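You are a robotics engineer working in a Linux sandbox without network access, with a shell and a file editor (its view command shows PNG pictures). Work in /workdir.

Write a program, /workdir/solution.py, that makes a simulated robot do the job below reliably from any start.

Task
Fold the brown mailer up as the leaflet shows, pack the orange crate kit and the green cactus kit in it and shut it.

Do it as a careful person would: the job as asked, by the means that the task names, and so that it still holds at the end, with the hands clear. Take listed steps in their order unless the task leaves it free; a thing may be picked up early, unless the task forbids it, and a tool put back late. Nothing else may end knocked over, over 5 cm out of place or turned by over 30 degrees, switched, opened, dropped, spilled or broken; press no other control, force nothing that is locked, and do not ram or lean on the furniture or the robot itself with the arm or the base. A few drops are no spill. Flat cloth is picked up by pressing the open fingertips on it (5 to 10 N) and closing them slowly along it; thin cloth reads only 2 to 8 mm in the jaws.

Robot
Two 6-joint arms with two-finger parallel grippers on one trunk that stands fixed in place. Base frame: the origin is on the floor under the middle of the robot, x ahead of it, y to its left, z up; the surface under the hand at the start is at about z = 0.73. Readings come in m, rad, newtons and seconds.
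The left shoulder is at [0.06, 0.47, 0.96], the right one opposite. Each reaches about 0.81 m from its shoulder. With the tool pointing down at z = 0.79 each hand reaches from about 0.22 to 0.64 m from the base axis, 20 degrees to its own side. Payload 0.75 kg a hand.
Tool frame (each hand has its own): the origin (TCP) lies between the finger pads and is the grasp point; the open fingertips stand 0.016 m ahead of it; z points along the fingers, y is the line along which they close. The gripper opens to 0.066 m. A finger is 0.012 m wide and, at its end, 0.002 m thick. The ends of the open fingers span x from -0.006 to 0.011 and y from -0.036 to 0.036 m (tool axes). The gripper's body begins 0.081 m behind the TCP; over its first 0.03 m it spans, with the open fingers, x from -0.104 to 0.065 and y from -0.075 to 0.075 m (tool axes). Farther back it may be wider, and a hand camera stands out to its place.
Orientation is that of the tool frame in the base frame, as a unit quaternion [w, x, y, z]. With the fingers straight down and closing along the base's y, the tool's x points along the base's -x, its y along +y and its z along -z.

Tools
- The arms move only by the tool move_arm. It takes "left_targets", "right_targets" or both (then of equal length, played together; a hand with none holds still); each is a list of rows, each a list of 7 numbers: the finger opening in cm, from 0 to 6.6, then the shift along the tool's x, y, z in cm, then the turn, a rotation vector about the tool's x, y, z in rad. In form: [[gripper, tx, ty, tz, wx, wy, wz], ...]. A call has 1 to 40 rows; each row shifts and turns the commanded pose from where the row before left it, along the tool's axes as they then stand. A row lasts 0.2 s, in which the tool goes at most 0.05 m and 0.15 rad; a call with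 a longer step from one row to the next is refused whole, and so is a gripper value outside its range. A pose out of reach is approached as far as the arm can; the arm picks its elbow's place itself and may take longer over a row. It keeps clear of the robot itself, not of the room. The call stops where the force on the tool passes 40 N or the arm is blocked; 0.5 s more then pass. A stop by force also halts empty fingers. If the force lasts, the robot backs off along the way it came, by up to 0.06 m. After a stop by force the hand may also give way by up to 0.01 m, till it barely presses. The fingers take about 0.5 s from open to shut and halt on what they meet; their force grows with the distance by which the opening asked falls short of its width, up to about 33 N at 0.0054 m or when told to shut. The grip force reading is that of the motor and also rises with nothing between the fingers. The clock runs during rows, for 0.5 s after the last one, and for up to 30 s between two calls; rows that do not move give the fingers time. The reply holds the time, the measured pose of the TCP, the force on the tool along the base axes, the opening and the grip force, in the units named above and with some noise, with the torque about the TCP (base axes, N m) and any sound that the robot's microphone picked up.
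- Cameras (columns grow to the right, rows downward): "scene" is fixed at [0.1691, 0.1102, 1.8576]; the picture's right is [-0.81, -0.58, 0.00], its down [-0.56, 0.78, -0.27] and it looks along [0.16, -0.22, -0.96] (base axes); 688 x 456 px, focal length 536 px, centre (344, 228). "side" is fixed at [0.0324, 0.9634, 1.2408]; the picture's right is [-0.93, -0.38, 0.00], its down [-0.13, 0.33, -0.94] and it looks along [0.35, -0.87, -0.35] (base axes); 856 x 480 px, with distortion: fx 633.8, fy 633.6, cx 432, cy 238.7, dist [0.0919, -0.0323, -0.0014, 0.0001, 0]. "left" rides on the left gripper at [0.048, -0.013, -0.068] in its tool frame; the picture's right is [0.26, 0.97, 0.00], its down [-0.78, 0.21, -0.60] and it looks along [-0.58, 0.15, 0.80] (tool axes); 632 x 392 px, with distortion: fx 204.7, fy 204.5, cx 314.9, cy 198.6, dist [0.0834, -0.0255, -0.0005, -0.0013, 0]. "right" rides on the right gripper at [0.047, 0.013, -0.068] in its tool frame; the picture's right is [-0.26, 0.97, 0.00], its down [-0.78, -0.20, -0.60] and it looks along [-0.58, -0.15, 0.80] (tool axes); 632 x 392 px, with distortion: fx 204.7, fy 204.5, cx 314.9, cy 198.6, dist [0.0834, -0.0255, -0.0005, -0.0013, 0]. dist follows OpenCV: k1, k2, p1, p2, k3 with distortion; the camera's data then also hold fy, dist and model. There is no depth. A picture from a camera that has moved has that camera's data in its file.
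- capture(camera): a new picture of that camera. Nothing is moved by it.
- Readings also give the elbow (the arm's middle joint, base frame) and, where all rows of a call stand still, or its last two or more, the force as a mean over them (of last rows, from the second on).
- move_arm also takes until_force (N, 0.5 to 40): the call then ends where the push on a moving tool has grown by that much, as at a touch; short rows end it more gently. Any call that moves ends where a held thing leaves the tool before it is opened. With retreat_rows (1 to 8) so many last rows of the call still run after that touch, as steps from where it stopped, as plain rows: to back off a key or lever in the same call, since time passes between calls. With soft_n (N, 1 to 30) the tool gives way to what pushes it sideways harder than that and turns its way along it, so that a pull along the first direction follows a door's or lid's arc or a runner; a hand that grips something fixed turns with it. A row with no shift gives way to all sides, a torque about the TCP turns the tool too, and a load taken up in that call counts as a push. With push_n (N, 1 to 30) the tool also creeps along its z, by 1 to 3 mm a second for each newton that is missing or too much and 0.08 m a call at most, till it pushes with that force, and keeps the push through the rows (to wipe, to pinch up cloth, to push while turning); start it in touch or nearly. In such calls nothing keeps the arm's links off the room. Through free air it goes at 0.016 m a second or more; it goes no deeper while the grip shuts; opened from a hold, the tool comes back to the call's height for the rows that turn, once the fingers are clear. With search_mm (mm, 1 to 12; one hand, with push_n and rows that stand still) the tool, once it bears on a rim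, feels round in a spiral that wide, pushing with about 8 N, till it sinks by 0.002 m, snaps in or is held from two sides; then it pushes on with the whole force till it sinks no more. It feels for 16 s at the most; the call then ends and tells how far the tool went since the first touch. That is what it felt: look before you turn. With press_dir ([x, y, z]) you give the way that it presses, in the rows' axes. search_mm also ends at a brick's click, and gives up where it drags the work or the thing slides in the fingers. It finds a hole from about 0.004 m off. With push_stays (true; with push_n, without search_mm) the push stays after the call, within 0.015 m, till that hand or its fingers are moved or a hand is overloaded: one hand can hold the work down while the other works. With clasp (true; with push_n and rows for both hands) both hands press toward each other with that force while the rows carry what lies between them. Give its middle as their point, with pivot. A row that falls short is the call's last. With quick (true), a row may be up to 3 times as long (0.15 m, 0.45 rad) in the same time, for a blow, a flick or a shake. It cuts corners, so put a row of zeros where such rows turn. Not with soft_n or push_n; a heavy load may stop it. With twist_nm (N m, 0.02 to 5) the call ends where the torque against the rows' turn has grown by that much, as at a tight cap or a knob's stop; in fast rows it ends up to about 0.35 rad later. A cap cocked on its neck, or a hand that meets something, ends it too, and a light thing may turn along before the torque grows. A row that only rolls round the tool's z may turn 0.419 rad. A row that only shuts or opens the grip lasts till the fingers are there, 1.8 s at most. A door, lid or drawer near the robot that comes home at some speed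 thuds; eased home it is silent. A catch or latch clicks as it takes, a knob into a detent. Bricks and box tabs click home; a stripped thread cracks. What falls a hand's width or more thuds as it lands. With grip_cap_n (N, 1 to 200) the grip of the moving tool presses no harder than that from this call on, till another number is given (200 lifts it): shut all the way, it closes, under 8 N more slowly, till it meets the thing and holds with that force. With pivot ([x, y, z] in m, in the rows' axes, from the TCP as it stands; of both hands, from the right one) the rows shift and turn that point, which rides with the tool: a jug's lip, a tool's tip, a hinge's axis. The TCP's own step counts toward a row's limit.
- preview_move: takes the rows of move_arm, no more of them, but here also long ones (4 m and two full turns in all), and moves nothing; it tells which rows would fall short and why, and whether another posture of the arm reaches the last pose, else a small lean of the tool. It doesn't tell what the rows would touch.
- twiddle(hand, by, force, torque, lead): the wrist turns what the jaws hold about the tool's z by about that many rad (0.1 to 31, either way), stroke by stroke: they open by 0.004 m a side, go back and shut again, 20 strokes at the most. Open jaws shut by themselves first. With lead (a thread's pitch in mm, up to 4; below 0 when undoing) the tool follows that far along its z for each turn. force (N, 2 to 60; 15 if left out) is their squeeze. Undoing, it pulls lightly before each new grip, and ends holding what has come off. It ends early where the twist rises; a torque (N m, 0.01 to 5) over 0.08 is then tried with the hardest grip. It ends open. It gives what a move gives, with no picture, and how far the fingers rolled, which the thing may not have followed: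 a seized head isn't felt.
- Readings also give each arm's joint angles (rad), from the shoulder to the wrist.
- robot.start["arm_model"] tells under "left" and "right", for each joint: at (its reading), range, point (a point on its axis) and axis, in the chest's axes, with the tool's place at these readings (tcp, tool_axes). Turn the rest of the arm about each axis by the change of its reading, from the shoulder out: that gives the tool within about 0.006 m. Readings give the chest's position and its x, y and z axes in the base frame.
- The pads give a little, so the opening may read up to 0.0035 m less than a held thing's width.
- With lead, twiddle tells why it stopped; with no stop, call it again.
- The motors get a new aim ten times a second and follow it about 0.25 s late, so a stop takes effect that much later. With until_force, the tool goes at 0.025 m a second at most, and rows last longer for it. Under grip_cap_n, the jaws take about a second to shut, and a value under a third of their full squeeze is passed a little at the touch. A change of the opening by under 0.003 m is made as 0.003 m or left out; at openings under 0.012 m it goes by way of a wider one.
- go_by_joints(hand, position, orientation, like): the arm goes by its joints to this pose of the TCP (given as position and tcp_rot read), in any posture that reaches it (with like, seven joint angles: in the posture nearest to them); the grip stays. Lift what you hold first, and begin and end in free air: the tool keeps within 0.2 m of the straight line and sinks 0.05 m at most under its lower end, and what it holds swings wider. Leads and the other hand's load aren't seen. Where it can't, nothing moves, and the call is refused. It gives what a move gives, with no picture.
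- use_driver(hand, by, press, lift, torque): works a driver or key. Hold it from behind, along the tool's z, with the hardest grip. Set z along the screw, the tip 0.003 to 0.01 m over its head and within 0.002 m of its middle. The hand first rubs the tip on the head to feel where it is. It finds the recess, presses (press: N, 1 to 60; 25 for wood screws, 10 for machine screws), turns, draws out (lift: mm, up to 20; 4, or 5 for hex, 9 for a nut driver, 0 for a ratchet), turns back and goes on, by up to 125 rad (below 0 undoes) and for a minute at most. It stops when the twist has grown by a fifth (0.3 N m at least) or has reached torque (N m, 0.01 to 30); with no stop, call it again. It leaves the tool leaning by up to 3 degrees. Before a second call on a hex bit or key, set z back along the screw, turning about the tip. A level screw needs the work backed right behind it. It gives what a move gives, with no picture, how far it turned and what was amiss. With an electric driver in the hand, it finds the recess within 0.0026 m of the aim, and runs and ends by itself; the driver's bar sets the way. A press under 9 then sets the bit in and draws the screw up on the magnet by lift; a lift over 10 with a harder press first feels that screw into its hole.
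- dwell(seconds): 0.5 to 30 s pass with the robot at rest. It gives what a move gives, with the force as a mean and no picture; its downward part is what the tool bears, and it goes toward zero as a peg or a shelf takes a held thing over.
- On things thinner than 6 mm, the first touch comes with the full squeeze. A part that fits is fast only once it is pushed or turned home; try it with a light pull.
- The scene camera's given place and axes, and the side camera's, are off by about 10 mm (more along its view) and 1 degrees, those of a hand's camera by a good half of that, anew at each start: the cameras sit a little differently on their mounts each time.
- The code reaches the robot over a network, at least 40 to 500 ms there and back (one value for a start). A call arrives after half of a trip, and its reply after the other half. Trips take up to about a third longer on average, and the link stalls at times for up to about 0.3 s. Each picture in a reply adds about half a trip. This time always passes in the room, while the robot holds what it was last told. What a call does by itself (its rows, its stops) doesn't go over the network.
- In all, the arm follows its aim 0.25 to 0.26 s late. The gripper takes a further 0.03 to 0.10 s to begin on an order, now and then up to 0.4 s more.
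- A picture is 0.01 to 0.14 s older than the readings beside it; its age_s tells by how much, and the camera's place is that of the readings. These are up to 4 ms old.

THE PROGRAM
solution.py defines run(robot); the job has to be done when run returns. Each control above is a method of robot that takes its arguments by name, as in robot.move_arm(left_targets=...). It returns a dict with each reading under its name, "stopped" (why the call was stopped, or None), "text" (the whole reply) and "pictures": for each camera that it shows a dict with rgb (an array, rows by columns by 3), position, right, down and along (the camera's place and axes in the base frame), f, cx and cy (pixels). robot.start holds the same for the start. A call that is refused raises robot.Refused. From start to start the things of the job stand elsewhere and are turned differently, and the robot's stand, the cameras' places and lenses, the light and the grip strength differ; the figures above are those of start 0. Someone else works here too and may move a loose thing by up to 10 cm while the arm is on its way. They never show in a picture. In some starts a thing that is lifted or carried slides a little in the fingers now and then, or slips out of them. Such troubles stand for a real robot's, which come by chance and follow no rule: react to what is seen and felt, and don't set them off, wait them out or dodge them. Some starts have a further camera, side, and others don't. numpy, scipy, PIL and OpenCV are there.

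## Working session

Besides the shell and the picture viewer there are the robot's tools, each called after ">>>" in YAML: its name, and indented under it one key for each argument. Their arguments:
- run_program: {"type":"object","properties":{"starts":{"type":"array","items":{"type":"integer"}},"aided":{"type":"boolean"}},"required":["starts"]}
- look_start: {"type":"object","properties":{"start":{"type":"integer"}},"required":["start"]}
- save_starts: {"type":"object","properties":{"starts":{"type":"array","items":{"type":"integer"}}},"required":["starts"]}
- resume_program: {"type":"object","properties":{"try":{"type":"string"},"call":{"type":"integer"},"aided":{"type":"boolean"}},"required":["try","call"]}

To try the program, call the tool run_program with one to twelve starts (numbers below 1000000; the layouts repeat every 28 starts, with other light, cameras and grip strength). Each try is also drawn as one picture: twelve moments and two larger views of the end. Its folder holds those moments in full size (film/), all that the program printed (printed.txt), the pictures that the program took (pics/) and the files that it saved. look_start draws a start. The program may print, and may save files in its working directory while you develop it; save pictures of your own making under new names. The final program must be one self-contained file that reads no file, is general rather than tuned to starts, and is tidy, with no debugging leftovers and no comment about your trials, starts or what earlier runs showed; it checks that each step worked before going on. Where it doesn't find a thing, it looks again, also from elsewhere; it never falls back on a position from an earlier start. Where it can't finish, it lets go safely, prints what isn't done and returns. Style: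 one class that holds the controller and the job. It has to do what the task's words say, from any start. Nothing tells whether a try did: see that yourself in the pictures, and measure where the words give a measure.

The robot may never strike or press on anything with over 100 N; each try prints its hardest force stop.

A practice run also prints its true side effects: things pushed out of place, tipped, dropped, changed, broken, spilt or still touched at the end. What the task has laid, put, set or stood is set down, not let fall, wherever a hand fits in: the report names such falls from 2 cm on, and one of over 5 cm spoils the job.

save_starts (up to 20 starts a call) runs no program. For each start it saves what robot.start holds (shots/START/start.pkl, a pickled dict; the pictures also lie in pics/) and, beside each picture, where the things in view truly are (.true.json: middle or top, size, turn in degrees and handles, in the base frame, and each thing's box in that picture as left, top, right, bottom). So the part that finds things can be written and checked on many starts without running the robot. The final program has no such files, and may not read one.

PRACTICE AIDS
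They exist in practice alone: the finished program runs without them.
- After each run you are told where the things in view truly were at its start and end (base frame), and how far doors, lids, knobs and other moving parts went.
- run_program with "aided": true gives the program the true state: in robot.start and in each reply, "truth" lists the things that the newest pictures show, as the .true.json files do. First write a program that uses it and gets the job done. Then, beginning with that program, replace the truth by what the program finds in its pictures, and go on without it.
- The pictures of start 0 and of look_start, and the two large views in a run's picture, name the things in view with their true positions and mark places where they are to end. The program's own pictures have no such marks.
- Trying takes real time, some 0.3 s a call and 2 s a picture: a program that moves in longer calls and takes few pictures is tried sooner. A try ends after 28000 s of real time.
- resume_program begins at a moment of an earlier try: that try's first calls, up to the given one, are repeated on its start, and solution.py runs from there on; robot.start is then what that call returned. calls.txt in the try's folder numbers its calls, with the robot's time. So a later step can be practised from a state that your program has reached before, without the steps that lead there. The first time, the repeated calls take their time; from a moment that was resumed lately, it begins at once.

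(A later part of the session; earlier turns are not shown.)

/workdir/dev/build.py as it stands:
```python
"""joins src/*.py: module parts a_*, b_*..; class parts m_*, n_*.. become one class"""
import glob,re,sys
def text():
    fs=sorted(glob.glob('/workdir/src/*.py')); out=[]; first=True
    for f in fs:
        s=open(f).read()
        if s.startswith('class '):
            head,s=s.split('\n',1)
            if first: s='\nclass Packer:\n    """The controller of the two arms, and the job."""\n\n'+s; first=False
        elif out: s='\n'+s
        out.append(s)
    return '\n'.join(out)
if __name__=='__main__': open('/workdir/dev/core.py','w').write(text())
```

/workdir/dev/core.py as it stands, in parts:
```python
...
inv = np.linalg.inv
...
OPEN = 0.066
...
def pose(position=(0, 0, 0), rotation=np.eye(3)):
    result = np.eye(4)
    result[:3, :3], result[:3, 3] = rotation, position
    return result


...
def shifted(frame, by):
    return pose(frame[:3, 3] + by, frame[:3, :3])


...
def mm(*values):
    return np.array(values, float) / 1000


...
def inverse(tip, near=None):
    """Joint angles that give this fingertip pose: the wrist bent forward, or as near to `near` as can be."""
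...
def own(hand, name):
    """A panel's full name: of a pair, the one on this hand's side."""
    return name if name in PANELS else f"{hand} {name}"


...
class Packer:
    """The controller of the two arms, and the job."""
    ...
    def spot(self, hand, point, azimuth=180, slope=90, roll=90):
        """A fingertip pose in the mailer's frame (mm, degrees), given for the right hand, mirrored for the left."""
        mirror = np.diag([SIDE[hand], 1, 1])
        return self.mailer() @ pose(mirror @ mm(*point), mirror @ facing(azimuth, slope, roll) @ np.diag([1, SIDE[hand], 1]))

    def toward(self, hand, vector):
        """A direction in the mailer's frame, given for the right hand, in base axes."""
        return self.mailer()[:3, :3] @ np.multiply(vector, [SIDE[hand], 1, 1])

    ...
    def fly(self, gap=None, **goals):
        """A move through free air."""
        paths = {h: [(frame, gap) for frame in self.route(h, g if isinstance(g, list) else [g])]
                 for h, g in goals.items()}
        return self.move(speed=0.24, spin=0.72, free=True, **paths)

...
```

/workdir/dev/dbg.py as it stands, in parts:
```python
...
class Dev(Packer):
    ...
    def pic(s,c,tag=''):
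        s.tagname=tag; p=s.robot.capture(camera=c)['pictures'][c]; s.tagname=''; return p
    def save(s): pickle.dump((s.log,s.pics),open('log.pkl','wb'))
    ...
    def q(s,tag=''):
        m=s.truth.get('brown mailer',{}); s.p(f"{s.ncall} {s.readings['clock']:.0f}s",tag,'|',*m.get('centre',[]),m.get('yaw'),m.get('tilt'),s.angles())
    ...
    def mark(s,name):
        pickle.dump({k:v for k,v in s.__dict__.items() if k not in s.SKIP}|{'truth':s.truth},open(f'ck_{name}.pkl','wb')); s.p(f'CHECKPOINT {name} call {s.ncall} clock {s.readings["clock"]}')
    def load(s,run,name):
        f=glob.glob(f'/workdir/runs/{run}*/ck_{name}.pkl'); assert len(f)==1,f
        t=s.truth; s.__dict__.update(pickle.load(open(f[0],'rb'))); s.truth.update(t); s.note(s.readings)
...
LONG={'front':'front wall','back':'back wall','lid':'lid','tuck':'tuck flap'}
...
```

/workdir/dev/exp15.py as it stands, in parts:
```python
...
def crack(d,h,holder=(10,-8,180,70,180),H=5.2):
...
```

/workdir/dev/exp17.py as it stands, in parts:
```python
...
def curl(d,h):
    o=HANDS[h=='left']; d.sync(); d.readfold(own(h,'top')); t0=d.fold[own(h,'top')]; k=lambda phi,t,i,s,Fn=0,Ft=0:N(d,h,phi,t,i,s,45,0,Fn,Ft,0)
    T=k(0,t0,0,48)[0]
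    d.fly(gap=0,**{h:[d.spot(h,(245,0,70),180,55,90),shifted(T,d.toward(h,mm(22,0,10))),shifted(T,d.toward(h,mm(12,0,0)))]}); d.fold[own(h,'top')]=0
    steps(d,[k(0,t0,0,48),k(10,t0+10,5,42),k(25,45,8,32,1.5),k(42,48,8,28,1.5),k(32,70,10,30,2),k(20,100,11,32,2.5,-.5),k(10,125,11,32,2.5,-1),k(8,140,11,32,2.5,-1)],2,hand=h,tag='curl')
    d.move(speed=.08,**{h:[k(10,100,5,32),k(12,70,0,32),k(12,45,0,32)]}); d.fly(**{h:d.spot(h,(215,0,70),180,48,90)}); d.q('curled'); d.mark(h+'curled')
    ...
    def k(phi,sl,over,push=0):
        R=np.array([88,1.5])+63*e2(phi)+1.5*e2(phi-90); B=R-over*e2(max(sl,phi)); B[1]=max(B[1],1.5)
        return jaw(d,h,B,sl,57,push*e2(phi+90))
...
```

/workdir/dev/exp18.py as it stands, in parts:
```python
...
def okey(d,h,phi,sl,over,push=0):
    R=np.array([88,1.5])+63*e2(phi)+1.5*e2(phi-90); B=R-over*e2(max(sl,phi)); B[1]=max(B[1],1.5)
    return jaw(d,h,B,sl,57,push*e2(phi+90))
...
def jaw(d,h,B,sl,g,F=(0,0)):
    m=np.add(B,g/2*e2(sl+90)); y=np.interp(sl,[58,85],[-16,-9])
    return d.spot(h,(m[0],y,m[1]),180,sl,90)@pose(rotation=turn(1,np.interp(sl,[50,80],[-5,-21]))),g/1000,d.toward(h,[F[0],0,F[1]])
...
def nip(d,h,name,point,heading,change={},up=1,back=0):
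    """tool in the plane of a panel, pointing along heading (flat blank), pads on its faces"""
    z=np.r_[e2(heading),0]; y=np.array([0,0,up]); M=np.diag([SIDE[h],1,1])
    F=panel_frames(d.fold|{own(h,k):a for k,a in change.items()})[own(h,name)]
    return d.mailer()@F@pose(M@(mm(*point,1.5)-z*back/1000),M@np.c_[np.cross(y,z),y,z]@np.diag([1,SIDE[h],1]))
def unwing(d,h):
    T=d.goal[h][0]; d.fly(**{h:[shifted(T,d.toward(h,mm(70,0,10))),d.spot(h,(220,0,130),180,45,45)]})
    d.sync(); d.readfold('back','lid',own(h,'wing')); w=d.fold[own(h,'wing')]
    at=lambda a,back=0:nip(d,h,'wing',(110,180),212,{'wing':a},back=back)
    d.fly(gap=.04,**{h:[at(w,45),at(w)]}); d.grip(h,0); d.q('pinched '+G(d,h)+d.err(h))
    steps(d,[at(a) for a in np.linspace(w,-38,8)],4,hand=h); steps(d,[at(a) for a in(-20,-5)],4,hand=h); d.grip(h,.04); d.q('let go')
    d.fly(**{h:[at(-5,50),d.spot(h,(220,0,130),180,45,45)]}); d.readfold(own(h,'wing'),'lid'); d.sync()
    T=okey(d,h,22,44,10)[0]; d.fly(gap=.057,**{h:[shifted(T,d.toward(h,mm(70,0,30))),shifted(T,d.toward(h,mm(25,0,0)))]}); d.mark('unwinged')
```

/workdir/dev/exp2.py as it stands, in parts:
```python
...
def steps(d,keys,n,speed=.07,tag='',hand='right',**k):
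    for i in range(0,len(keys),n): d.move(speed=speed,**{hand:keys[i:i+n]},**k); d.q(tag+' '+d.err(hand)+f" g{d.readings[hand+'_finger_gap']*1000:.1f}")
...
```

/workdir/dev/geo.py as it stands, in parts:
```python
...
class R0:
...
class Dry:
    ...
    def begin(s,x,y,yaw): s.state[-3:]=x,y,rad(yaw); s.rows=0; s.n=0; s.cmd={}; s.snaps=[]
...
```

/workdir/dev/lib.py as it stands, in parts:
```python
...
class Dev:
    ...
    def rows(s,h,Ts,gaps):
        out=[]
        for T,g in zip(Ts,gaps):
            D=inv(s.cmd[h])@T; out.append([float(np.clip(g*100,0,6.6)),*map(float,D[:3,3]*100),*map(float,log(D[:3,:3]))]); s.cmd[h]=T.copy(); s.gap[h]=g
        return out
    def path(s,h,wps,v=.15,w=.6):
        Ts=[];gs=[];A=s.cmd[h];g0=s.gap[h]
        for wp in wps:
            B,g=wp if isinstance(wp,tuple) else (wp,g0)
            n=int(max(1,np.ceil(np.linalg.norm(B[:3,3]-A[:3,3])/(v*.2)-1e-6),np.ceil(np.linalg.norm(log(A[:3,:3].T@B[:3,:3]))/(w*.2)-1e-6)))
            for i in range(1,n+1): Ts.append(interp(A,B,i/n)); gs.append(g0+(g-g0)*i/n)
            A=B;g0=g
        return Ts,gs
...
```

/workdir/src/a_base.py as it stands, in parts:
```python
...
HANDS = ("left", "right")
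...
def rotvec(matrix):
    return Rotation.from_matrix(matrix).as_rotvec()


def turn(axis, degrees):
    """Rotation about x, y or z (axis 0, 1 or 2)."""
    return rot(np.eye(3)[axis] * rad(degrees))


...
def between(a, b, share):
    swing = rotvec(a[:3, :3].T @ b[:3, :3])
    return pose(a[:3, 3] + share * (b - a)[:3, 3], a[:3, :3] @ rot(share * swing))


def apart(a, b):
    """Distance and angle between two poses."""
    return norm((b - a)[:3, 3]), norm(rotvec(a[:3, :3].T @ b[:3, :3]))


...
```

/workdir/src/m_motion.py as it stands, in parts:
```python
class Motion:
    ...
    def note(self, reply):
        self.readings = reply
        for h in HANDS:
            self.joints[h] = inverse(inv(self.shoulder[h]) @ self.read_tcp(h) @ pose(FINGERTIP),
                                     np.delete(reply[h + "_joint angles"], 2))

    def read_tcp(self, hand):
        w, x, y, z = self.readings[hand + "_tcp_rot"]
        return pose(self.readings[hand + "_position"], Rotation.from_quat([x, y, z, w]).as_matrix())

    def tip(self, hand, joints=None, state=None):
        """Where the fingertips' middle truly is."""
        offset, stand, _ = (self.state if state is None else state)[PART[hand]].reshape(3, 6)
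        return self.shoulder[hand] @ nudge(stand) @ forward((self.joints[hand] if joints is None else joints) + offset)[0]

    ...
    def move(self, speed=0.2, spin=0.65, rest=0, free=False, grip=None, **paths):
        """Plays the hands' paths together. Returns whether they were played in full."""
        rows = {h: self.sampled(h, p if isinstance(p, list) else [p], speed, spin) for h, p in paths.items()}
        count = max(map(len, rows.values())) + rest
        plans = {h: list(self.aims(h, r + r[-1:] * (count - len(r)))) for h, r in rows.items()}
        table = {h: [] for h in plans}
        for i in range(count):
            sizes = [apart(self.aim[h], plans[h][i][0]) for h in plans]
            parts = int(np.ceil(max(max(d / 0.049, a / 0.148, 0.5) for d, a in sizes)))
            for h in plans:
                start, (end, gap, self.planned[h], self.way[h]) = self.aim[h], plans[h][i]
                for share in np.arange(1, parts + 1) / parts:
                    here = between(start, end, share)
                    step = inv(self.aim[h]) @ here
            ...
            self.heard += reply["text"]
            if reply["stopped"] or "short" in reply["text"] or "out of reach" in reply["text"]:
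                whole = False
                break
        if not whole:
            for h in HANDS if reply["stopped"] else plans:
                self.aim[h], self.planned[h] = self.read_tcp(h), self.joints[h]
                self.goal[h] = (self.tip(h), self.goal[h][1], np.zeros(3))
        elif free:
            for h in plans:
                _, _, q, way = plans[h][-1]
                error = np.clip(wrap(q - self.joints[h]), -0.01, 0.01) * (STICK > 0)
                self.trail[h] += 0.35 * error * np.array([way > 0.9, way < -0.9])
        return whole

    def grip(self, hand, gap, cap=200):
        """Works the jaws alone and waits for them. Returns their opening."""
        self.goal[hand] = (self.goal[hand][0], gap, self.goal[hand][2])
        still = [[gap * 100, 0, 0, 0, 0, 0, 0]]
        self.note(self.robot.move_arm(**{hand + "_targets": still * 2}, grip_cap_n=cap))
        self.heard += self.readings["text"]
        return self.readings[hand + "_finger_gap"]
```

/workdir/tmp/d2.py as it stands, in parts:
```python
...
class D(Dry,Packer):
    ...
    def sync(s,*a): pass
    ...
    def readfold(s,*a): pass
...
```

```bash
cd /workdir; cat > tmp/t2.py <<'EOF'
import sys; sys.path.insert(0,'/workdir/dev')
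from geo import *
import exp18 as X
class D(Dry,Packer): pass
d=D(R0(21)); d.begin(.405,-.043,-99); d.fold={'back':92,'lid':-8}
for hd in (185,200,215,230):
  for up in (1,-1):
    print(hd,up,*[np.round(inverse(inv(d.shoulder['right'])@X.nip(d,'right','wing',(110,180),hd,{'wing':a},up))[2:],2).round(1) for a in(50,20,-10,-38)])
EOF
python3 tmp/t2.py
```

```text
185 1 [ 2.4 -2.8  1.2  3.1] [ 2.3  2.4  1.2 -2.9] [ 1.8  1.7  1.4 -2.5] [ 1.1  1.4  1.8 -2.2]
185 -1 [ 2.3 -2.8  1.2 -0. ] [2.3 2.4 1.2 0.3] [1.8 1.7 1.4 0.6] [1.1 1.4 1.8 1. ]
200 1 [ 2.3 -2.8  0.7  3. ] [ 2.2  2.3  0.8 -2.6] [ 1.8  1.5  1.2 -2.3] [ 1.2  1.2  1.6 -2.1]
200 -1 [ 2.3 -2.8  0.7 -0.1] [2.2 2.3 0.9 0.5] [1.8 1.5 1.2 0.8] [1.2 1.2 1.6 1. ]
215 1 [ 2.2 -2.5  0.2  2.7] [ 2.1  1.8  0.5 -2.2] [ 1.8  1.2  1.  -2. ] [ 1.2  1.   1.5 -2. ]
215 -1 [ 2.2 -2.5  0.3 -0.4] [2.1 1.8 0.5 0.9] [1.8 1.2 1.  1.1] [1.2 1.  1.5 1.1]
230 1 [ 2.  -0.3  0.2  0.5] [ 2.   1.   0.5 -1.3] [ 1.7  0.9  1.  -1.7] [ 1.2  0.8  1.4 -1.9]
230 -1 [ 2.  -0.3  0.2 -2.6] [2.  1.  0.5 1.8] [1.7 0.9 1.  1.4] [1.2 0.8 1.4 1.2]
```

```bash
cd /workdir; sed -i "s/nip(d,h,'wing',(110,180),212/nip(d,h,'wing',(112,186),242/; s/d.spot(h,(220,0,130),180,45,45)/d.spot(h,(190,20,170),180,70,45)/g; s/\[at(w,45),at(w)\]/[at(w,50),at(w)]/" dev/exp18.py
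cat >> dev/dbg.py <<'EOF'
_move=Packer.move
def _strict(s,*a,**k):
    ok=_move(s,*a,**k)
    if not ok and getattr(s,'strict',True): s.q('ABORT'); raise RuntimeError('move')
    return ok
Dev.move=_strict
EOF
dev/D exp18 "d.begin(.405,-.043,-99); d.fold=dict(UP,back=92,lid=-8); d.fold['right wing']=50" "d.fly(right=X.okey(d,'right',22,44,10)[0])" "X.unwing(d,'right')" "X.roll(d,'right')"
```

```text
10 roll:31>steps:8 r 3 right SING q5=0.25..0.39
11 roll:33>steps:8 r 2 right SING q5=0.22..0.22 r.d405/rw=3
12 roll:33>steps:8 r 2 right SING q5=0.25..0.30 r.d405/rw=-1
13 roll:33>steps:8 r 2 r.d405/rw=-1 r.d405/lid=6
14 roll:33>steps:8 r 1 r.d405/lid=6 r.d405/rw=-1
15 roll:33>steps:8 r 1 r.d405/lid=5 r.d405/rw=-1
16 roll:33>steps:8 r 1 r.d405/lid=5 r.d405/rw=0
17 roll:34 r 1 r.d405/lid=5 r.d405/rw=-1
18 roll:35 r 2 r.d405/lid=5 r.d405/rw=-1
```

>>> resume_program:
  try: "050_start49"
  call: 183
  aided: true

```text
start 49: the program ran to its end; ended at 378 s after 15 calls; force stops 0; side effects: mailer left back ear is still touched; mailer right side is still touched; mailer right inner is still touched; picture: runs/053_start49/film.png
truly, at the start (base frame, m): brown mailer middle [0.297, -0.045, 0.731], turned -93.0 degrees; orange crate kit middle [0.491, 0.193, 0.738], turned -96.0 degrees; brown mailer inside top [0.301, -0.046, 0.733], turned -93.0 degrees; green cactus kit middle [0.346, 0.296, 0.739], turned -103.0 degrees; pink-potted cactus middle [0.43, 0.365, 0.753], turned -81.0 degrees; blue-potted cactus middle [0.49, 0.365, 0.745], turned -63.0 degrees; yellow-potted cactus middle [0.49, 0.425, 0.747], turned -72.0 degrees; red-potted cactus middle [0.43, 0.425, 0.745], turned -90.0 degrees; white-potted cactus middle [0.55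, 0.365, 0.749], turned -45.0 degrees; black-potted cactus middle [0.55, 0.425, 0.753], turned -54.0 degrees; bare slate base middle [0.487, 0.55, 0.738], turned -90.0 degrees; brown mailer front wall middle [0.209, -0.04, 0.731], turned to 0.0 degrees (shut 90.0, open 0.0); brown mailer right outer wall middle [0.29, -0.165, 0.731], turned to -0.0 degrees (shut 90.0, open 0.0); brown mailer back wall middle [0.385, -0.051, 0.731], turned to -0.0 degrees (shut 90.0, open 0.0); brown mailer right front ear middle [0.204, -0.15, 0.731], turned to -0.0 degrees (shut 90.0, open 0.0); brown mailer right wall top middle [0.288, -0.2, 0.731], turned to 0.0 degrees (shut 90.0, open 0.0)
truly, at the end (base frame, m): brown mailer middle [0.406, -0.036, 0.731], turned -100.0 degrees; orange crate kit middle [0.513, 0.197, 0.738], turned -76.0 degrees; brown mailer inside top [0.41, -0.037, 0.733], turned -100.0 degrees; green cactus kit middle [0.346, 0.296, 0.739], turned -103.0 degrees; brown mailer right wall top middle [0.391, -0.121, 0.795], turned to 76.6 degrees (shut 90.0, open 0.0); brown mailer right inner wall middle [0.394, -0.104, 0.769], turned to 77.3 degrees (shut 90.0, open 0.0); brown mailer right outer wall middle [0.391, -0.124, 0.763], turned to 88.5 degrees (shut 90.0, open 0.0); brown mailer left back ear middle [0.451, 0.042, 0.761], turned to 90.3 degrees (shut 90.0, open 0.0); brown mailer right front ear middle [0.356, -0.114, 0.765], turned to 89.2 degrees (shut 90.0, open 0.0); brown mailer right back ear middle [0.422, -0.125, 0.761], turned to 89.5 degrees (shut 90.0, open 0.0); brown mailer left front ear middle [0.385, 0.062, 0.765], turned to 70.5 degrees (shut 90.0, open 0.0); brown mailer left outer wall middle [0.426, 0.082, 0.732], turned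 to 0.2 degrees (shut 90.0, open 0.0); brown mailer left wall top middle [0.432, 0.117, 0.732], turned to -0.0 degrees (shut 90.0, open 0.0); brown mailer left lid wing middle [0.484, 0.052, 0.849], turned to 0.2 degrees (shut 90.0, open 0.0); brown mailer back wall middle [0.461, -0.045, 0.763], turned to 91.3 degrees (shut 90.0, open 0.0); brown mailer front wall middle [0.346, -0.025, 0.762], turned to 81.4 degrees (shut 90.0, open 0.0)
truly, parts that move: brown mailer front wall turns from 90 (shut) to 0 (open) degrees: 0 at the start, 0 to 82.1 on the way, 81.4 at the end; brown mailer right outer wall turns from 90 (shut) to 0 (open) degrees: -0 at the start, -0 to 88.5 on the way, 88.5 at the end; brown mailer back wall turns from 90 (shut) to 0 (open) degrees: -0 at the start, -0 to 92.4 on the way, 91.3 at the end; brown mailer right front ear turns from 90 (shut) to 0 (open) degrees: -0 at the start, -0 to 89.5 on the way, 89.2 at the end; brown mailer right wall top turns from 90 (shut) to 0 (open) degrees: 0 at the start, 0 to 111 on the way, 76.6 at the end; brown mailer right inner wall turns from 90 (shut) to 0 (open) degrees: 8.8 at the start, 5.3 to 77.3 on the way, 77.3 at the end; brown mailer left back ear turns from 90 (shut) to 0 (open) degrees: 88.8 at the start, 87.8 to 90.4 on the way, 90.3 at the end; brown mailer left front ear turns from 90 (shut) to 0 (open) degrees: 70.6 at the start, 70.5 to 70.6 on the way, 70.5 at the end
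```

```bash
cd /workdir; dev/L 53 | sed -E 's/ (tf|low|llw|lbe|lfe)=[-0-9]+//g' | cut -c1-190
```

```text
186 355s pinched g2.0 f33.0 r e[0.7 0.3 3.2] F[-6.4 -3.3 0.6] | 0.404 -0.043 -99.0 0 bw=92 fw=82 lid=-9 riw=5 rlw=50
187 357s r e[0.8 2.2 2.9] F[-7.1 -2.9 1.3] g1.8 | 0.405 -0.043 -98.0 0 bw=92 fw=82 lid=-8 rbe=88 riw=5 rlw=14
188 360s r e[0.2 2.6 3.2] F[-12. -4.3 3.4] g1.8 | 0.405 -0.043 -98.0 0 bw=92 fw=82 lid=-8 riw=5 rlw=-37
189 362s r e[0.8 2.2 3.] F[9. 4.3 -0.1] g1.8 | 0.405 -0.043 -98.0 0 bw=92 fw=82 lid=-8 rbe=88 riw=5 rlw=-5
190 363s let go | 0.405 -0.043 -98.0 0 bw=92 fw=82 lid=-8 rbe=88 riw=5 rlw=-5
CHECKPOINT unwinged call 192 clock 368.5
193 370s up r e[-0. 3.5 0.6] F[-0.7 -2. -7.1] g56.7 | 0.405 -0.043 -98.0 0 bw=92 rbe=88 rfe=82 riw=6 rlw=-5 row=59 rwt=86
194 372s up r e[-1. 1.5 0.8] F[-6.9 -10.9 5.2] g57.1 | 0.406 -0.037 -100.0 0 bw=92 rbe=89 rfe=88 riw=9 rlw=-5 row=84 rwt=72
CHECKPOINT rightup call 194 clock 371.9
195 373s in r e[0.4 3.8 2.3] F[-5.1 -7.6 5.7] g49.8 | 0.406 -0.037 -100.0 0 bw=92 rbe=89 rfe=89 riw=15 rlw=-5 row=86 rwt=80
196 374s in r e[0.5 5. 3.2] F[-3.8 -6.2 6.1] g44.2 | 0.406 -0.037 -100.0 0 bw=91 rbe=89 rfe=90 riw=34 rlw=-5 row=87 rwt=79
197 376s in r e[0.2 6. 3.1] F[-3. -5.2 5.3] g36.1 | 0.406 -0.037 -100.0 0 bw=91 fw=81 rbe=89 rfe=89 riw=56 row=88 rwt=78
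 STOPPED stopped in row 2 (right hand): the held thing left the tool; the commanded pose is now the measured one
198 377s ABORT | 0.406 -0.036 -100.0 0 bw=91 fw=81 rbe=90 rfe=89 riw=77 row=88 rwt=77
```

```bash
cd /workdir; python3 - <<'EOF'
import pickle,numpy as np
np.set_printoptions(precision=1,suppress=True)
log,p=pickle.load(open('runs/053_start49/log.pkl','rb'))
for r in log[-4:]: print(np.array(r['left_position'])*1000,r['left_ft_force'],r['left_finger_gap'],r['right_finger_gap'],r['right_grasp_force'],r.get('stopped'))
EOF
```

```text
[427.3  37.8 774.5] [2.8, -1.3, 6.1] 0.002 0.0498 0.2 None
[427.6  37.8 774.8] [1.8, -2.3, 6.4] 0.002 0.0442 0.4 None
[427.5  37.9 774.8] [3.3, -2.0, 6.7] 0.002 0.0361 0.5 None
[427.7  38.3 774.9] [-1.8, 2.1, 0.5] 0.002 0.0253 1.6 stopped in row 2 (right hand): the held thing left the tool; the commanded pose is now the measured one
```

```bash
cd /workdir; python3 - <<'EOF'
s=open('src/m_motion.py').read()
a=s.index("        table = {h: [] for h in plans}"); b=s.index("        elif free:")
s=s[:a]+'''        still = {h: (self.aim[h], self.goal[h][1]) for h in HANDS}
        for h in plans:
            self.goal[h], self.planned[h], self.way[h] = rows[h][-1], *plans[h][-1][2:]
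        whole = self.play([still | {h: plans[h][i][:2] for h in plans} for i in range(count)], list(plans), grip)
        if not whole:
            for h in HANDS if self.readings["stopped"] else plans:
                self.aim[h], self.planned[h] = self.read_tcp(h), self.joints[h]
                self.goal[h] = (self.tip(h), self.goal[h][1], np.zeros(3))
'''+s[b:]
s=s.replace('''    def grip(self, hand''','''    def play(self, stations, hands, grip):
        """Commands these poses and openings in turn. Card that slides out from between the jaws is no reason to stop."""
        options = {} if grip is None else {"grip_cap_n": grip}
        while stations:
            table, leads_to = {h: [] for h in hands}, []
            for i, station in enumerate(stations):
                sizes = [apart(self.aim[h], station[h][0]) for h in hands]
                parts = int(np.ceil(max(max(d / 0.049, a / 0.148, 0.5) for d, a in sizes)))
                if len(leads_to) + parts > 40:
                    break
                leads_to += [i] * parts
                for h in hands:
                    start, (end, gap) = self.aim[h], station[h]
                    for share in np.arange(1, parts + 1) / parts:
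                        here = between(start, end, share)
                        step = inv(self.aim[h]) @ here
                        table[h].append([min(max(gap * 100, 0), 6.6), *step[:3, 3] * 100, *rotvec(step[:3, :3])])
                        self.aim[h] = here
            reply = self.robot.move_arm(**{h + "_targets": t for h, t in table.items()}, **options)
            self.note(reply)
            self.heard += reply["text"]
            slid = re.search(r"row (\\d+).*left the tool", reply["stopped"] or "")
            if slid:
                self.aim = {h: self.read_tcp(h) for h in HANDS}
                stations, hands, options = stations[leads_to[min(int(slid[1]), len(leads_to)) - 1]:], HANDS, {}
            elif reply["stopped"] or "short" in reply["text"] or "out of reach" in reply["text"]:
                return False
            else:
                stations = stations[leads_to[-1] + 1:]
        return True

    def grip(self, hand''')
open('src/m_motion.py','w').write(s)
s=open('src/a_base.py').read()
open('src/a_base.py','w').write("import re\n\n"+s)
EOF
python3 dev/build.py
cat >> dev/exp18.py <<'EOF'
def rollin(d,h):
    d.sync(); J=lambda z,sl,g,Fz=0,Fx=-1:jaw(d,h,(89.5,z),sl,g,(Fx,Fz))
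    steps(d,[J(43,64,50,-1.5),J(38,70,44,-2),J(33,76,36,-2),J(30,82,27,-2),J(28,87,20,-2,0),J(28,90,15,-2,0)],2,hand=h,tag='in',rest=1,speed=.04); d.mark(h+'in')
    T=J(28,90,10)[0]; d.move(rest=8,grip=6,**{h:(T,0,[0,0,-3])}); d.q('shut '+G(d,h))
    d.move(rest=2,**{h:(T,0,[0,0,-12])}); d.q('down '+G(d,h)); d.mark(h+'shut'); d.pic(h)
    if 'click' in d.heard: d.move(**{h:T}); d.grip(h,.03); d.q('opened '+G(d,h)); d.pic(h); d.mark(h+'opened')
EOF
cat > solution.py <<'EOF'
import sys; sys.path.insert(0,'/workdir/dev')
from dbg import *
import exp18 as X
def run(robot):
    d=Dev(robot)
    try: d.load('053_start49','rightup'); d.ncall=194; X.rollin(d,'right')
    except RuntimeError: pass
    finally: d.save()
EOF
```

```text
(no output)
```

>>> resume_program:
  try: "053_start49"
  call: 194
  aided: true

```text
start 49: the program ran to its end; ended at 382 s after 7 calls; force stops 0; side effects: mailer left back ear is still touched; mailer right side is still touched; mailer right inner is still touched; picture: runs/054_start49/film.png
truly, at the start (base frame, m): brown mailer middle [0.297, -0.045, 0.731], turned -93.0 degrees; orange crate kit middle [0.491, 0.193, 0.738], turned -96.0 degrees; brown mailer inside top [0.301, -0.046, 0.733], turned -93.0 degrees; green cactus kit middle [0.346, 0.296, 0.739], turned -103.0 degrees; pink-potted cactus middle [0.43, 0.365, 0.753], turned -81.0 degrees; blue-potted cactus middle [0.49, 0.365, 0.745], turned -63.0 degrees; yellow-potted cactus middle [0.49, 0.425, 0.747], turned -72.0 degrees; red-potted cactus middle [0.43, 0.425, 0.745], turned -90.0 degrees; white-potted cactus middle [0.55, 0.365, 0.749], turned -45.0 degrees; black-potted cactus middle [0.55, 0.425, 0.753], turned -54.0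 degrees; bare slate base middle [0.487, 0.55, 0.738], turned -90.0 degrees; brown mailer front wall middle [0.209, -0.04, 0.731], turned to 0.0 degrees (shut 90.0, open 0.0); brown mailer right outer wall middle [0.29, -0.165, 0.731], turned to -0.0 degrees (shut 90.0, open 0.0); brown mailer back wall middle [0.385, -0.051, 0.731], turned to -0.0 degrees (shut 90.0, open 0.0); brown mailer right front ear middle [0.204, -0.15, 0.731], turned to -0.0 degrees (shut 90.0, open 0.0); brown mailer right wall top middle [0.288, -0.2, 0.731], turned to 0.0 degrees (shut 90.0, open 0.0)
truly, at the end (base frame, m): brown mailer middle [0.407, -0.033, 0.731], turned -100.0 degrees; orange crate kit middle [0.516, 0.199, 0.738], turned -75.0 degrees; brown mailer inside top [0.411, -0.033, 0.733], turned -100.0 degrees; green cactus kit middle [0.346, 0.296, 0.739], turned -103.0 degrees; brown mailer right inner wall middle [0.393, -0.108, 0.766], turned to 93.5 degrees (shut 90.0, open 0.0); brown mailer right outer wall middle [0.391, -0.12, 0.763], turned to 89.2 degrees (shut 90.0, open 0.0); brown mailer right wall top middle [0.392, -0.117, 0.795], turned to 76.8 degrees (shut 90.0, open 0.0); brown mailer left back ear middle [0.453, 0.045, 0.761], turned to 91.7 degrees (shut 90.0, open 0.0); brown mailer right front ear middle [0.357, -0.11, 0.765], turned to 89.4 degrees (shut 90.0, open 0.0); brown mailer right back ear middle [0.422, -0.122, 0.761], turned to 89.5 degrees (shut 90.0, open 0.0); brown mailer left front ear middle [0.388, 0.066, 0.764], turned to 70.5 degrees (shut 90.0, open 0.0); brown mailer left outer wall middle [0.429, 0.085, 0.732], turned to 0.2 degrees (shut 90.0, open 0.0); brown mailer left wall top middle [0.435, 0.12, 0.732], turned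 to -0.0 degrees (shut 90.0, open 0.0); brown mailer left lid wing middle [0.486, 0.055, 0.849], turned to 0.2 degrees (shut 90.0, open 0.0); brown mailer back wall middle [0.462, -0.043, 0.763], turned to 91.2 degrees (shut 90.0, open 0.0); brown mailer front wall middle [0.348, -0.022, 0.762], turned to 82.5 degrees (shut 90.0, open 0.0)
truly, parts that move: brown mailer front wall turns from 90 (shut) to 0 (open) degrees: 0 at the start, 0 to 82.5 on the way, 82.5 at the end; brown mailer right outer wall turns from 90 (shut) to 0 (open) degrees: -0 at the start, -0 to 90.2 on the way, 89.2 at the end; brown mailer back wall turns from 90 (shut) to 0 (open) degrees: -0 at the start, -0 to 92.4 on the way, 91.2 at the end; brown mailer right front ear turns from 90 (shut) to 0 (open) degrees: -0 at the start, -0 to 93.1 on the way, 89.4 at the end; brown mailer right wall top turns from 90 (shut) to 0 (open) degrees: 0 at the start, 0 to 111 on the way, 76.8 at the end; brown mailer right inner wall turns from 90 (shut) to 0 (open) degrees: 8.8 at the start, 5.3 to 93.5 on the way, 93.5 at the end; brown mailer left back ear turns from 90 (shut) to 0 (open) degrees: 88.8 at the start, 87.8 to 92 on the way, 91.7 at the end; brown mailer left front ear turns from 90 (shut) to 0 (open) degrees: 70.6 at the start, 70.5 to 70.6 on the way, 70.5 at the end
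```

```bash
cd /workdir; dev/L 54 | sed -E 's/ (tf|low|llw|lbe|lfe)=[-0-9]+//g' | cut -c1-190
```

```text
195 374s in r e[1.9 -0.5 1.7] F[-5.8 -10.3 8.3] g42.8 | 0.406 -0.036 -100.0 0 bw=91 fw=81 rbe=90 rfe=93 riw=38 row=89 rwt=77
 STOPPED stopped in row 4 (right hand): the held thing left the tool; the commanded pose is now the measured one
197 376s in r e[1.7 2.7 2.5] F[-3.5 -8.3 6.8] g26.3 | 0.407 -0.034 -100.0 0 bw=91 fw=81 rbe=90 rfe=91 riw=77 row=89 rwt=76
198 378s in r e[1.3 5.3 3.8] F[-3.8 -7. 6.1] g15.3 | 0.408 -0.032 -100.0 0 bw=91 fw=82 rbe=90 rfe=89 riw=93 row=89 rwt=77
CHECKPOINT rightin call 198 clock 377.6
199 380s shut g15.3 f5.2 | 0.407 -0.032 -100.0 0 bw=91 fw=82 rbe=90 rfe=89 riw=94 row=89 rwt=77
200 382s down g15.3 f5.7 | 0.407 -0.033 -100.0 0 bw=91 fw=82 rbe=90 rfe=89 riw=94 row=89 rwt=77
CHECKPOINT rightshut call 200 clock 381.6
```

```bash
cd /workdir; cat >> dev/exp18.py <<'EOF'
def finish(d,h):
    T=d.goal[h][0]; d.move(**{h:(T,0,[0,0,-3])})
    for cap in (8,11,15,200):
        d.move(rest=4,grip=cap,**{h:(T,0,[0,0,-3])}); d.q(f'cap{cap} '+G(d,h)); d.p([round(d.truth[LONG[own(h,n)]]['now'],1) for n in('outer','top','inner','front')])
        if 'click' in d.heard: break
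    d.mark('tight')
    if 'click' not in d.heard:
        for a in (6,12,-6,-12):
            d.move(rest=2,**{h:(T@pose(rotation=turn(0,a)),0,[0,0,-8])}); d.q(f'rock{a} '+G(d,h)); d.p([round(d.truth[LONG[own(h,n)]]['now'],1) for n in('outer','top','inner','front')])
            if 'click' in d.heard: break
    d.move(**{h:T}); d.grip(h,.03); d.q('opened '+G(d,h)); d.pic(h); d.pic('left'); d.mark(h+'opened')
EOF
cat > solution.py <<'EOF'
import sys; sys.path.insert(0,'/workdir/dev')
from dbg import *
import exp18 as X
def run(robot):
    d=Dev(robot)
    try: d.load('054_start49','rightshut'); d.ncall=200; X.finish(d,'right')
    except RuntimeError: pass
    finally: d.save()
EOF
```

```text
(no output)
```

>>> resume_program:
  try: "054_start49"
  call: 200
  aided: true

```text
start 49: the program crashed; ended at 385 s after 2 calls; force stops 0; side effects: mailer left back ear is still touched; mailer right side is still touched; mailer right inner is still touched; picture: runs/055_start49/film.png
truly, at the start (base frame, m): brown mailer middle [0.297, -0.045, 0.731], turned -93.0 degrees; orange crate kit middle [0.491, 0.193, 0.738], turned -96.0 degrees; brown mailer inside top [0.301, -0.046, 0.733], turned -93.0 degrees; green cactus kit middle [0.346, 0.296, 0.739], turned -103.0 degrees; pink-potted cactus middle [0.43, 0.365, 0.753], turned -81.0 degrees; blue-potted cactus middle [0.49, 0.365, 0.745], turned -63.0 degrees; yellow-potted cactus middle [0.49, 0.425, 0.747], turned -72.0 degrees; red-potted cactus middle [0.43, 0.425, 0.745], turned -90.0 degrees; white-potted cactus middle [0.55, 0.365, 0.749], turned -45.0 degrees; black-potted cactus middle [0.55, 0.425, 0.753], turned -54.0 degrees; bare slate base middle [0.487, 0.55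, 0.738], turned -90.0 degrees; brown mailer front wall middle [0.209, -0.04, 0.731], turned to 0.0 degrees (shut 90.0, open 0.0); brown mailer right outer wall middle [0.29, -0.165, 0.731], turned to -0.0 degrees (shut 90.0, open 0.0); brown mailer back wall middle [0.385, -0.051, 0.731], turned to -0.0 degrees (shut 90.0, open 0.0); brown mailer right front ear middle [0.204, -0.15, 0.731], turned to -0.0 degrees (shut 90.0, open 0.0); brown mailer right wall top middle [0.288, -0.2, 0.731], turned to 0.0 degrees (shut 90.0, open 0.0)
truly, at the end (base frame, m): brown mailer middle [0.405, -0.035, 0.731], turned -100.0 degrees; orange crate kit middle [0.516, 0.199, 0.738], turned -75.0 degrees; brown mailer inside top [0.409, -0.035, 0.733], turned -100.0 degrees; green cactus kit middle [0.346, 0.296, 0.739], turned -103.0 degrees; brown mailer right inner wall middle [0.392, -0.11, 0.766], turned to 93.7 degrees (shut 90.0, open 0.0); brown mailer right outer wall middle [0.389, -0.122, 0.763], turned to 89.2 degrees (shut 90.0, open 0.0); brown mailer right wall top middle [0.39, -0.119, 0.795], turned to 76.6 degrees (shut 90.0, open 0.0); brown mailer left back ear middle [0.451, 0.043, 0.761], turned to 91.3 degrees (shut 90.0, open 0.0); brown mailer right front ear middle [0.355, -0.112, 0.765], turned to 89.4 degrees (shut 90.0, open 0.0); brown mailer right back ear middle [0.42, -0.124, 0.761], turned to 89.5 degrees (shut 90.0, open 0.0); brown mailer left front ear middle [0.386, 0.064, 0.764], turned to 70.5 degrees (shut 90.0, open 0.0); brown mailer left outer wall middle [0.427, 0.083, 0.732], turned to 0.2 degrees (shut 90.0, open 0.0); brown mailer left wall top middle [0.433, 0.118, 0.732], turned to -0.0 degrees (shut 90.0, open 0.0); brown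 mailer left lid wing middle [0.485, 0.053, 0.849], turned to 0.2 degrees (shut 90.0, open 0.0); brown mailer back wall middle [0.46, -0.045, 0.763], turned to 91.2 degrees (shut 90.0, open 0.0); brown mailer front wall middle [0.346, -0.024, 0.762], turned to 82.5 degrees (shut 90.0, open 0.0)
truly, parts that move: brown mailer front wall turns from 90 (shut) to 0 (open) degrees: 0 at the start, 0 to 82.5 on the way, 82.5 at the end; brown mailer right outer wall turns from 90 (shut) to 0 (open) degrees: -0 at the start, -0 to 90.2 on the way, 89.2 at the end; brown mailer back wall turns from 90 (shut) to 0 (open) degrees: -0 at the start, -0 to 92.2 on the way, 91.2 at the end; brown mailer right front ear turns from 90 (shut) to 0 (open) degrees: -0 at the start, -0 to 93.1 on the way, 89.4 at the end; brown mailer right wall top turns from 90 (shut) to 0 (open) degrees: 0 at the start, 0 to 76.8 on the way, 76.6 at the end; brown mailer left back ear turns from 90 (shut) to 0 (open) degrees: 90.4 at the start, 90.3 to 92 on the way, 91.3 at the end; brown mailer right inner wall turns from 90 (shut) to 0 (open) degrees: 8.6 at the start, 8.6 to 93.7 on the way, 93.7 at the end; brown mailer left front ear turns from 90 (shut) to 0 (open) degrees: 70.5 at the start, 70.5 to 70.5 on the way, 70.5 at the end
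Traceback (most recent call last):
  File "solution.py", line 6, in run
    try: d.load('054_start49','rightshut'); d.ncall=200; X.finish(d,'right')
                                                         ~~~~~~~~^^^^^^^^^^^
  File "/workdir/dev/exp18.py", line 59, in finish
    d.move(rest=4,grip=cap,**{h:(T,0,[0,0,-3])}); d.q(f'cap{cap} '+G(d,h)); d.p([round(d.truth[LONG[own(h,n)]]['now'],1) for n in('outer','top','inner','front')])
                                                                                               ^^^^
NameError: name 'LONG' is not defined
```

```bash
cd /workdir; dev/L 55 | sed -E 's/ (tf|low|llw|lbe|lfe)=[-0-9]+//g' | cut -c1-190
```

```text
202 384s cap8 g15.3 f5.1 | 0.405 -0.035 -100.0 0 bw=91 fw=82 rbe=90 rfe=89 riw=94 row=89 rwt=77
```

```bash
cd /workdir; cat >> dev/exp18.py <<'EOF'
def fine(d,h,tag): d.q(tag+' '+G(d,h)+str([round(d.truth['brown mailer '[:0]+n]['now'],1) for n in(h+' outer wall',h+' wall top',h+' inner wall')]))
def finish(d,h):
    T=d.goal[h][0]; d.move(**{h:(T,0,[0,0,-3])})
    for g in (.016,.0125,.009,0):
        d.grip(h,g); fine(d,h,f'gap{g}')
        if 'click' in d.heard: break
    d.mark('tight')
    if 'click' not in d.heard:
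        for a in (6,12,-6,-12):
            d.move(rest=2,**{h:(T@pose(rotation=turn(0,a)),0,[0,0,-8])}); fine(d,h,f'rock{a}')
            if 'click' in d.heard: break
    d.move(**{h:T}); d.grip(h,.03); d.q('opened '+G(d,h)); d.pic(h); d.pic('left'); d.mark(h+'opened')
EOF
```

```text
(no output)
```

>>> resume_program:
  try: "054_start49"
  call: 200
  aided: true

```text
start 49: the program ran to its end; ended at 398 s after 13 calls; force stops 0; side effects: mailer left back ear is still touched; picture: runs/056_start49/film.png
truly, at the start (base frame, m): brown mailer middle [0.297, -0.045, 0.731], turned -93.0 degrees; orange crate kit middle [0.491, 0.193, 0.738], turned -96.0 degrees; brown mailer inside top [0.301, -0.046, 0.733], turned -93.0 degrees; green cactus kit middle [0.346, 0.296, 0.739], turned -103.0 degrees; pink-potted cactus middle [0.43, 0.365, 0.753], turned -81.0 degrees; blue-potted cactus middle [0.49, 0.365, 0.745], turned -63.0 degrees; yellow-potted cactus middle [0.49, 0.425, 0.747], turned -72.0 degrees; red-potted cactus middle [0.43, 0.425, 0.745], turned -90.0 degrees; white-potted cactus middle [0.55, 0.365, 0.749], turned -45.0 degrees; black-potted cactus middle [0.55, 0.425, 0.753], turned -54.0 degrees; bare slate base middle [0.487, 0.55, 0.738], turned -90.0 degrees; brown mailer front wall middle [0.209, -0.04, 0.731], turned to 0.0 degrees (shut 90.0, open 0.0); brown mailer right outer wall middle [0.29, -0.165, 0.731], turned to -0.0 degrees (shut 90.0, open 0.0); brown mailer back wall middle [0.385, -0.051, 0.731], turned to -0.0 degrees (shut 90.0, open 0.0); brown mailer right front ear middle [0.204, -0.15, 0.731], turned to -0.0 degrees (shut 90.0, open 0.0); brown mailer right wall top middle [0.288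, -0.2, 0.731], turned to 0.0 degrees (shut 90.0, open 0.0)
truly, at the end (base frame, m): brown mailer middle [0.405, -0.037, 0.731], turned -99.0 degrees; orange crate kit middle [0.517, 0.199, 0.738], turned -74.0 degrees; brown mailer inside top [0.408, -0.037, 0.733], turned -99.0 degrees; green cactus kit middle [0.346, 0.296, 0.739], turned -103.0 degrees; brown mailer right inner wall middle [0.392, -0.117, 0.765], turned to 98.0 degrees (shut 90.0, open 0.0); brown mailer right outer wall middle [0.39, -0.124, 0.763], turned to 89.9 degrees (shut 90.0, open 0.0); brown mailer right wall top middle [0.391, -0.12, 0.795], turned to 81.3 degrees (shut 90.0, open 0.0); brown mailer left back ear middle [0.449, 0.042, 0.761], turned to 90.1 degrees (shut 90.0, open 0.0); brown mailer right front ear middle [0.359, -0.115, 0.763], turned to 89.6 degrees (shut 90.0, open 0.0); brown mailer right back ear middle [0.421, -0.126, 0.761], turned to 89.6 degrees (shut 90.0, open 0.0); brown mailer left front ear middle [0.386, 0.061, 0.762], turned to 70.4 degrees (shut 90.0, open 0.0); brown mailer left outer wall middle [0.424, 0.082, 0.732], turned to 0.5 degrees (shut 90.0, open 0.0); brown mailer left wall top middle [0.429, 0.116, 0.732], turned to -0.0 degrees (shut 90.0, open 0.0); brown mailer left lid wing middle [0.482, 0.052, 0.849], turned to 0.2 degrees (shut 90.0, open 0.0); brown mailer back wall middle [0.46, -0.046, 0.763], turned to 91.2 degrees (shut 90.0, open 0.0); brown mailer front wall middle [0.348, -0.027, 0.763], turned to 87.9 degrees (shut 90.0, open 0.0)
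truly, parts that move: brown mailer front wall turns from 90 (shut) to 0 (open) degrees: 0 at the start, 0 to 87.9 on the way, 87.9 at the end; brown mailer right outer wall turns from 90 (shut) to 0 (open) degrees: -0 at the start, -0 to 90.4 on the way, 89.9 at the end; brown mailer back wall turns from 90 (shut) to 0 (open) degrees: -0 at the start, -0 to 91.2 on the way, 91.2 at the end; brown mailer right front ear turns from 90 (shut) to 0 (open) degrees: -0 at the start, -0 to 90 on the way, 89.6 at the end; brown mailer right wall top turns from 90 (shut) to 0 (open) degrees: 0 at the start, 0 to 81.3 on the way, 81.3 at the end; brown mailer right inner wall turns from 90 (shut) to 0 (open) degrees: 93.5 at the start, 93.5 to 112.9 on the way, 98 at the end; brown mailer left back ear turns from 90 (shut) to 0 (open) degrees: 91.7 at the start, 88.9 to 91.7 on the way, 90.1 at the end; brown mailer right back ear turns from 90 (shut) to 0 (open) degrees: 89.5 at the start, 89.5 to 89.9 on the way, 89.6 at the end
```

```bash
cd /workdir; dev/L 56 | sed -E 's/ (tf|low|llw|lbe|lfe)=[-0-9]+//g' | cut -c1-190
```

```text
202 384s gap0.016 g15.3 f5.3 [89.2, 76.7, 93.7] | 0.406 -0.034 -100.0 0 bw=91 fw=82 rbe=90 rfe=89 riw=94 row=89 rwt=77
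203 385s gap0.0125 g14.7 f11.3 [89.2, 76.2, 94.4] | 0.405 -0.035 -100.0 0 bw=91 fw=82 rbe=90 rfe=89 riw=94 row=89 rwt=76
204 386s gap0.009 g13.3 f18.5 [89.4, 73.5, 98.9] | 0.405 -0.035 -100.0 0 bw=91 fw=82 rbe=90 rfe=89 riw=99 row=89 rwt=74
205 388s gap0 g8.1 f32.5 [90.1, 67.1, 112.9] | 0.406 -0.034 -100.0 0 bw=91 fw=82 rbe=90 rfe=90 riw=113 row=90 rwt=67
CHECKPOINT tight call 205 clock 388.1
206 389s rock6 g8.8 f33.0 [90.4, 72.5, 107.6] | 0.405 -0.035 -100.0 0 bw=91 fw=82 rbe=90 rfe=90 riw=108 row=90 rwt=72
207 391s rock12 g10.6 f32.9 [90.4, 77.9, 102.4] | 0.407 -0.032 -101.0 0 bw=91 fw=83 rbe=90 rfe=90 riw=102 row=90 rwt=78
208 392s rock-6 g9.1 f32.3 [89.8, 75.4, 104.8] | 0.406 -0.035 -100.0 0 bw=91 fw=83 rbe=90 rfe=90 riw=105 row=90 rwt=75
209 394s rock-12 g11.9 f32.5 [89.7, 73.7, 105.4] | 0.404 -0.039 -98.0 0 bw=91 fw=83 rbe=90 rfe=90 riw=105 row=90 rwt=74
 TEXT heard: click, click
211 397s opened g30.2 f0.2 | 0.405 -0.037 -99.0 0 bw=91 fw=88 rbe=90 rfe=90 riw=98 row=90 rwt=81
CHECKPOINT rightopened call 213 clock 397.1
```

```bash
cd /workdir
cat > dev/exp19.py <<'EOF'
from exp18 import *
def free(d):
    d.move(left=d.goal['left'][0]); d.grip('left',.035); d.q('let go')
    d.move(speed=.1,**{h:d.goal[h][0]@pose(mm(0,0,-65)) for h in HANDS}); d.sync()
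    d.fly(gap=.04,right=d.spot('right',(150,-10,130),180,80,120),left=[d.spot('left',(120,-40,140),180,90,0),d.spot('left',(170,-20,130),180,85,90)]); d.q('free'); d.readfold()
def roll2(d,h):
    d.sync(); d.readfold(own(h,'top'),own(h,'outer')); p0=d.fold[own(h,'outer')]; d.fold[own(h,'top')]=0; k=lambda *a:okey(d,h,*a)
    T=k(p0,44,6)[0]
    d.fly(gap=.057,**{h:[shifted(T,d.toward(h,mm(70,0,40))),shifted(T,d.toward(h,mm(45,0,12)))]}); d.move(speed=.06,**{h:shifted(T,d.toward(h,mm(12,0,-3)))})
    steps(d,[k(p0,44,6),k(p0+10,44,8,1),k(40,44,10,1.5),k(55,46,12,1.5),k(70,50,13,1.5),k(82,54,14,2),k(91,57,16,2.5)],4,hand=h,tag='up'); d.mark(h+'up')
    J=lambda z,sl,g,Fz=0,Fx=-1:jaw(d,h,(89.5,z),sl,g,(Fx,Fz))
    steps(d,[J(43,64,50,-1.5),J(38,70,44,-2),J(33,76,36,-2),J(30,82,27,-2),J(28,87,20,-2,0),J(28,90,15,-2,0)],2,hand=h,tag='in',speed=.04); d.mark(h+'in')
    T=J(28,90,10)[0]; d.heard=''
    for n in range(3):
        d.move(**{h:(T,.015,[0,0,-3])}); d.grip(h,0); fine(d,h,'shut')
        if n: 
            for a in (10,-10,0): d.move(rest=1,**{h:(T@pose(rotation=turn(0,a)),0,[0,0,-8])}); fine(d,h,f'rock{a}')
        d.move(**{h:T}); d.grip(h,.025); fine(d,h,'opened')
        if 'click' in d.heard: break
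    d.mark(h+'latched')
def side2(d):
    free(d); crack(d,'left',(5,-12,180,70,180)); curl(d,'left'); roll2(d,'left')
EOF
dev/D exp19 "d.begin(.405,-.037,-99); d.fold=dict(UP,back=91,front=88,lid=-8); d.fold.update({'right wing':0,'right outer':90,'right top':82,'right inner':98}); d.truth={n:{'now':0} for n in ('left outer wall','left wall top','left inner wall')}" "d.fly(right=X.jaw(d,'right',(89.5,28),90,30)[0],left=[d.spot('left',(90,-40,140),180,90,0),X.pinchpose(d,'left',(85,15,32),23)])" "X.side2(d)"
cat > solution.py <<'EOF'
import sys; sys.path.insert(0,'/workdir/dev')
from dbg import *
import exp19 as X
def run(robot):
    d=Dev(robot)
    try: d.load('056_start49','rightopened'); d.ncall=213; X.side2(d)
    except RuntimeError: pass
    finally: d.save()
EOF
```

```text
1 fly:608 rl 27 HANDS 6 cmd 6 r.d405/tuck=-1 r.d405/lid=5 r.d405/rw=8
2 side2:22>free:3 l 1 HANDS 10 cmd 10 
3 side2:22>free:4 lr 4 HANDS 10 cmd 10 
5 crack:8>fly:608 lr 18 r.rail/tuck=0
6 hold2:13>fly:608 r 2 r.rail/lid=-1 r.rail/tuck=4 r.rail/rw=4
7 crack:9>hold2:13 r 6 r.rail/lid=-1 r.rail/rw=4
10 crack:12>braced:23 lr 3 r.rail/lid=-1 r.rail/rw=4
11 crack:14>braced:23 lr 2 r.rail/lid=-1 r.rail/rw=4
12 crack:14>braced:23 lr 2 r.rail/lid=-1 r.rail/rw=4
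13 crack:14>braced:23 lr 2 r.rail/lid=-1 r.rail/rw=4
14 crack:15>braced:23 lr 1 r.rail/lid=-1 r.rail/rw=4
15 crack:15>braced:23 lr 2 r.rail/lid=-1 r.rail/rw=4
16 crack:15>braced:23 lr 1 r.rail/lid=-1 r.rail/rw=4
17 side2:22>crack:16 lr 5 r.rail/lid=-1 r.rail/rw=4
28 roll2:10>steps:8 l 3 HANDS 19 cmd 21 l.d405/lw=7
29 roll2:12>steps:8 l 4 l.d405/lw=7
30 roll2:12>steps:8 l 3 l.d405/lw=7
31 roll2:12>steps:8 l 2 HANDS 13 cmd 31 l.d405/lw=8 l.d405/lid=8
32 side2:22>roll2:15 l 1 HANDS 13 cmd 30 l.d405/lid=8 l.d405/lw=8
33 side2:22>roll2:18 l 1 HANDS 13 cmd 34 l.d405/lid=8 l.d405/lw=8
34 side2:22>roll2:15 l 1 HANDS 13 cmd 30 l.d405/lid=8 l.d405/lw=8
35 side2:22>roll2:17 l 2 HANDS 18 cmd 36 l.d405/lw=7
36 side2:22>roll2:17 l 3 HANDS 7 cmd 9 l.d405/lw=8 l.d405/lid=5
37 side2:22>roll2:17 l 2 HANDS 10 cmd 15 l.d405/lid=7 l.d405/lw=8
38 side2:22>roll2:18 l 1 HANDS 13 cmd 34 l.d405/lid=8 l.d405/lw=8
39 side2:22>roll2:15 l 1 HANDS 13 cmd 30 l.d405/lid=8 l.d405/lw=8
40 side2:22>roll2:17 l 2 HANDS 18 cmd 36 l.d405/lw=7
41 side2:22>roll2:17 l 3 HANDS 7 cmd 9 l.d405/lw=8 l.d405/lid=5
42 side2:22>roll2:17 l 2 HANDS 10 cmd 15 l.d405/lid=7 l.d405/lw=8
43 side2:22>roll2:18 l 1 HANDS 13 cmd 34 l.d405/lid=8 l.d405/lw=8
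```

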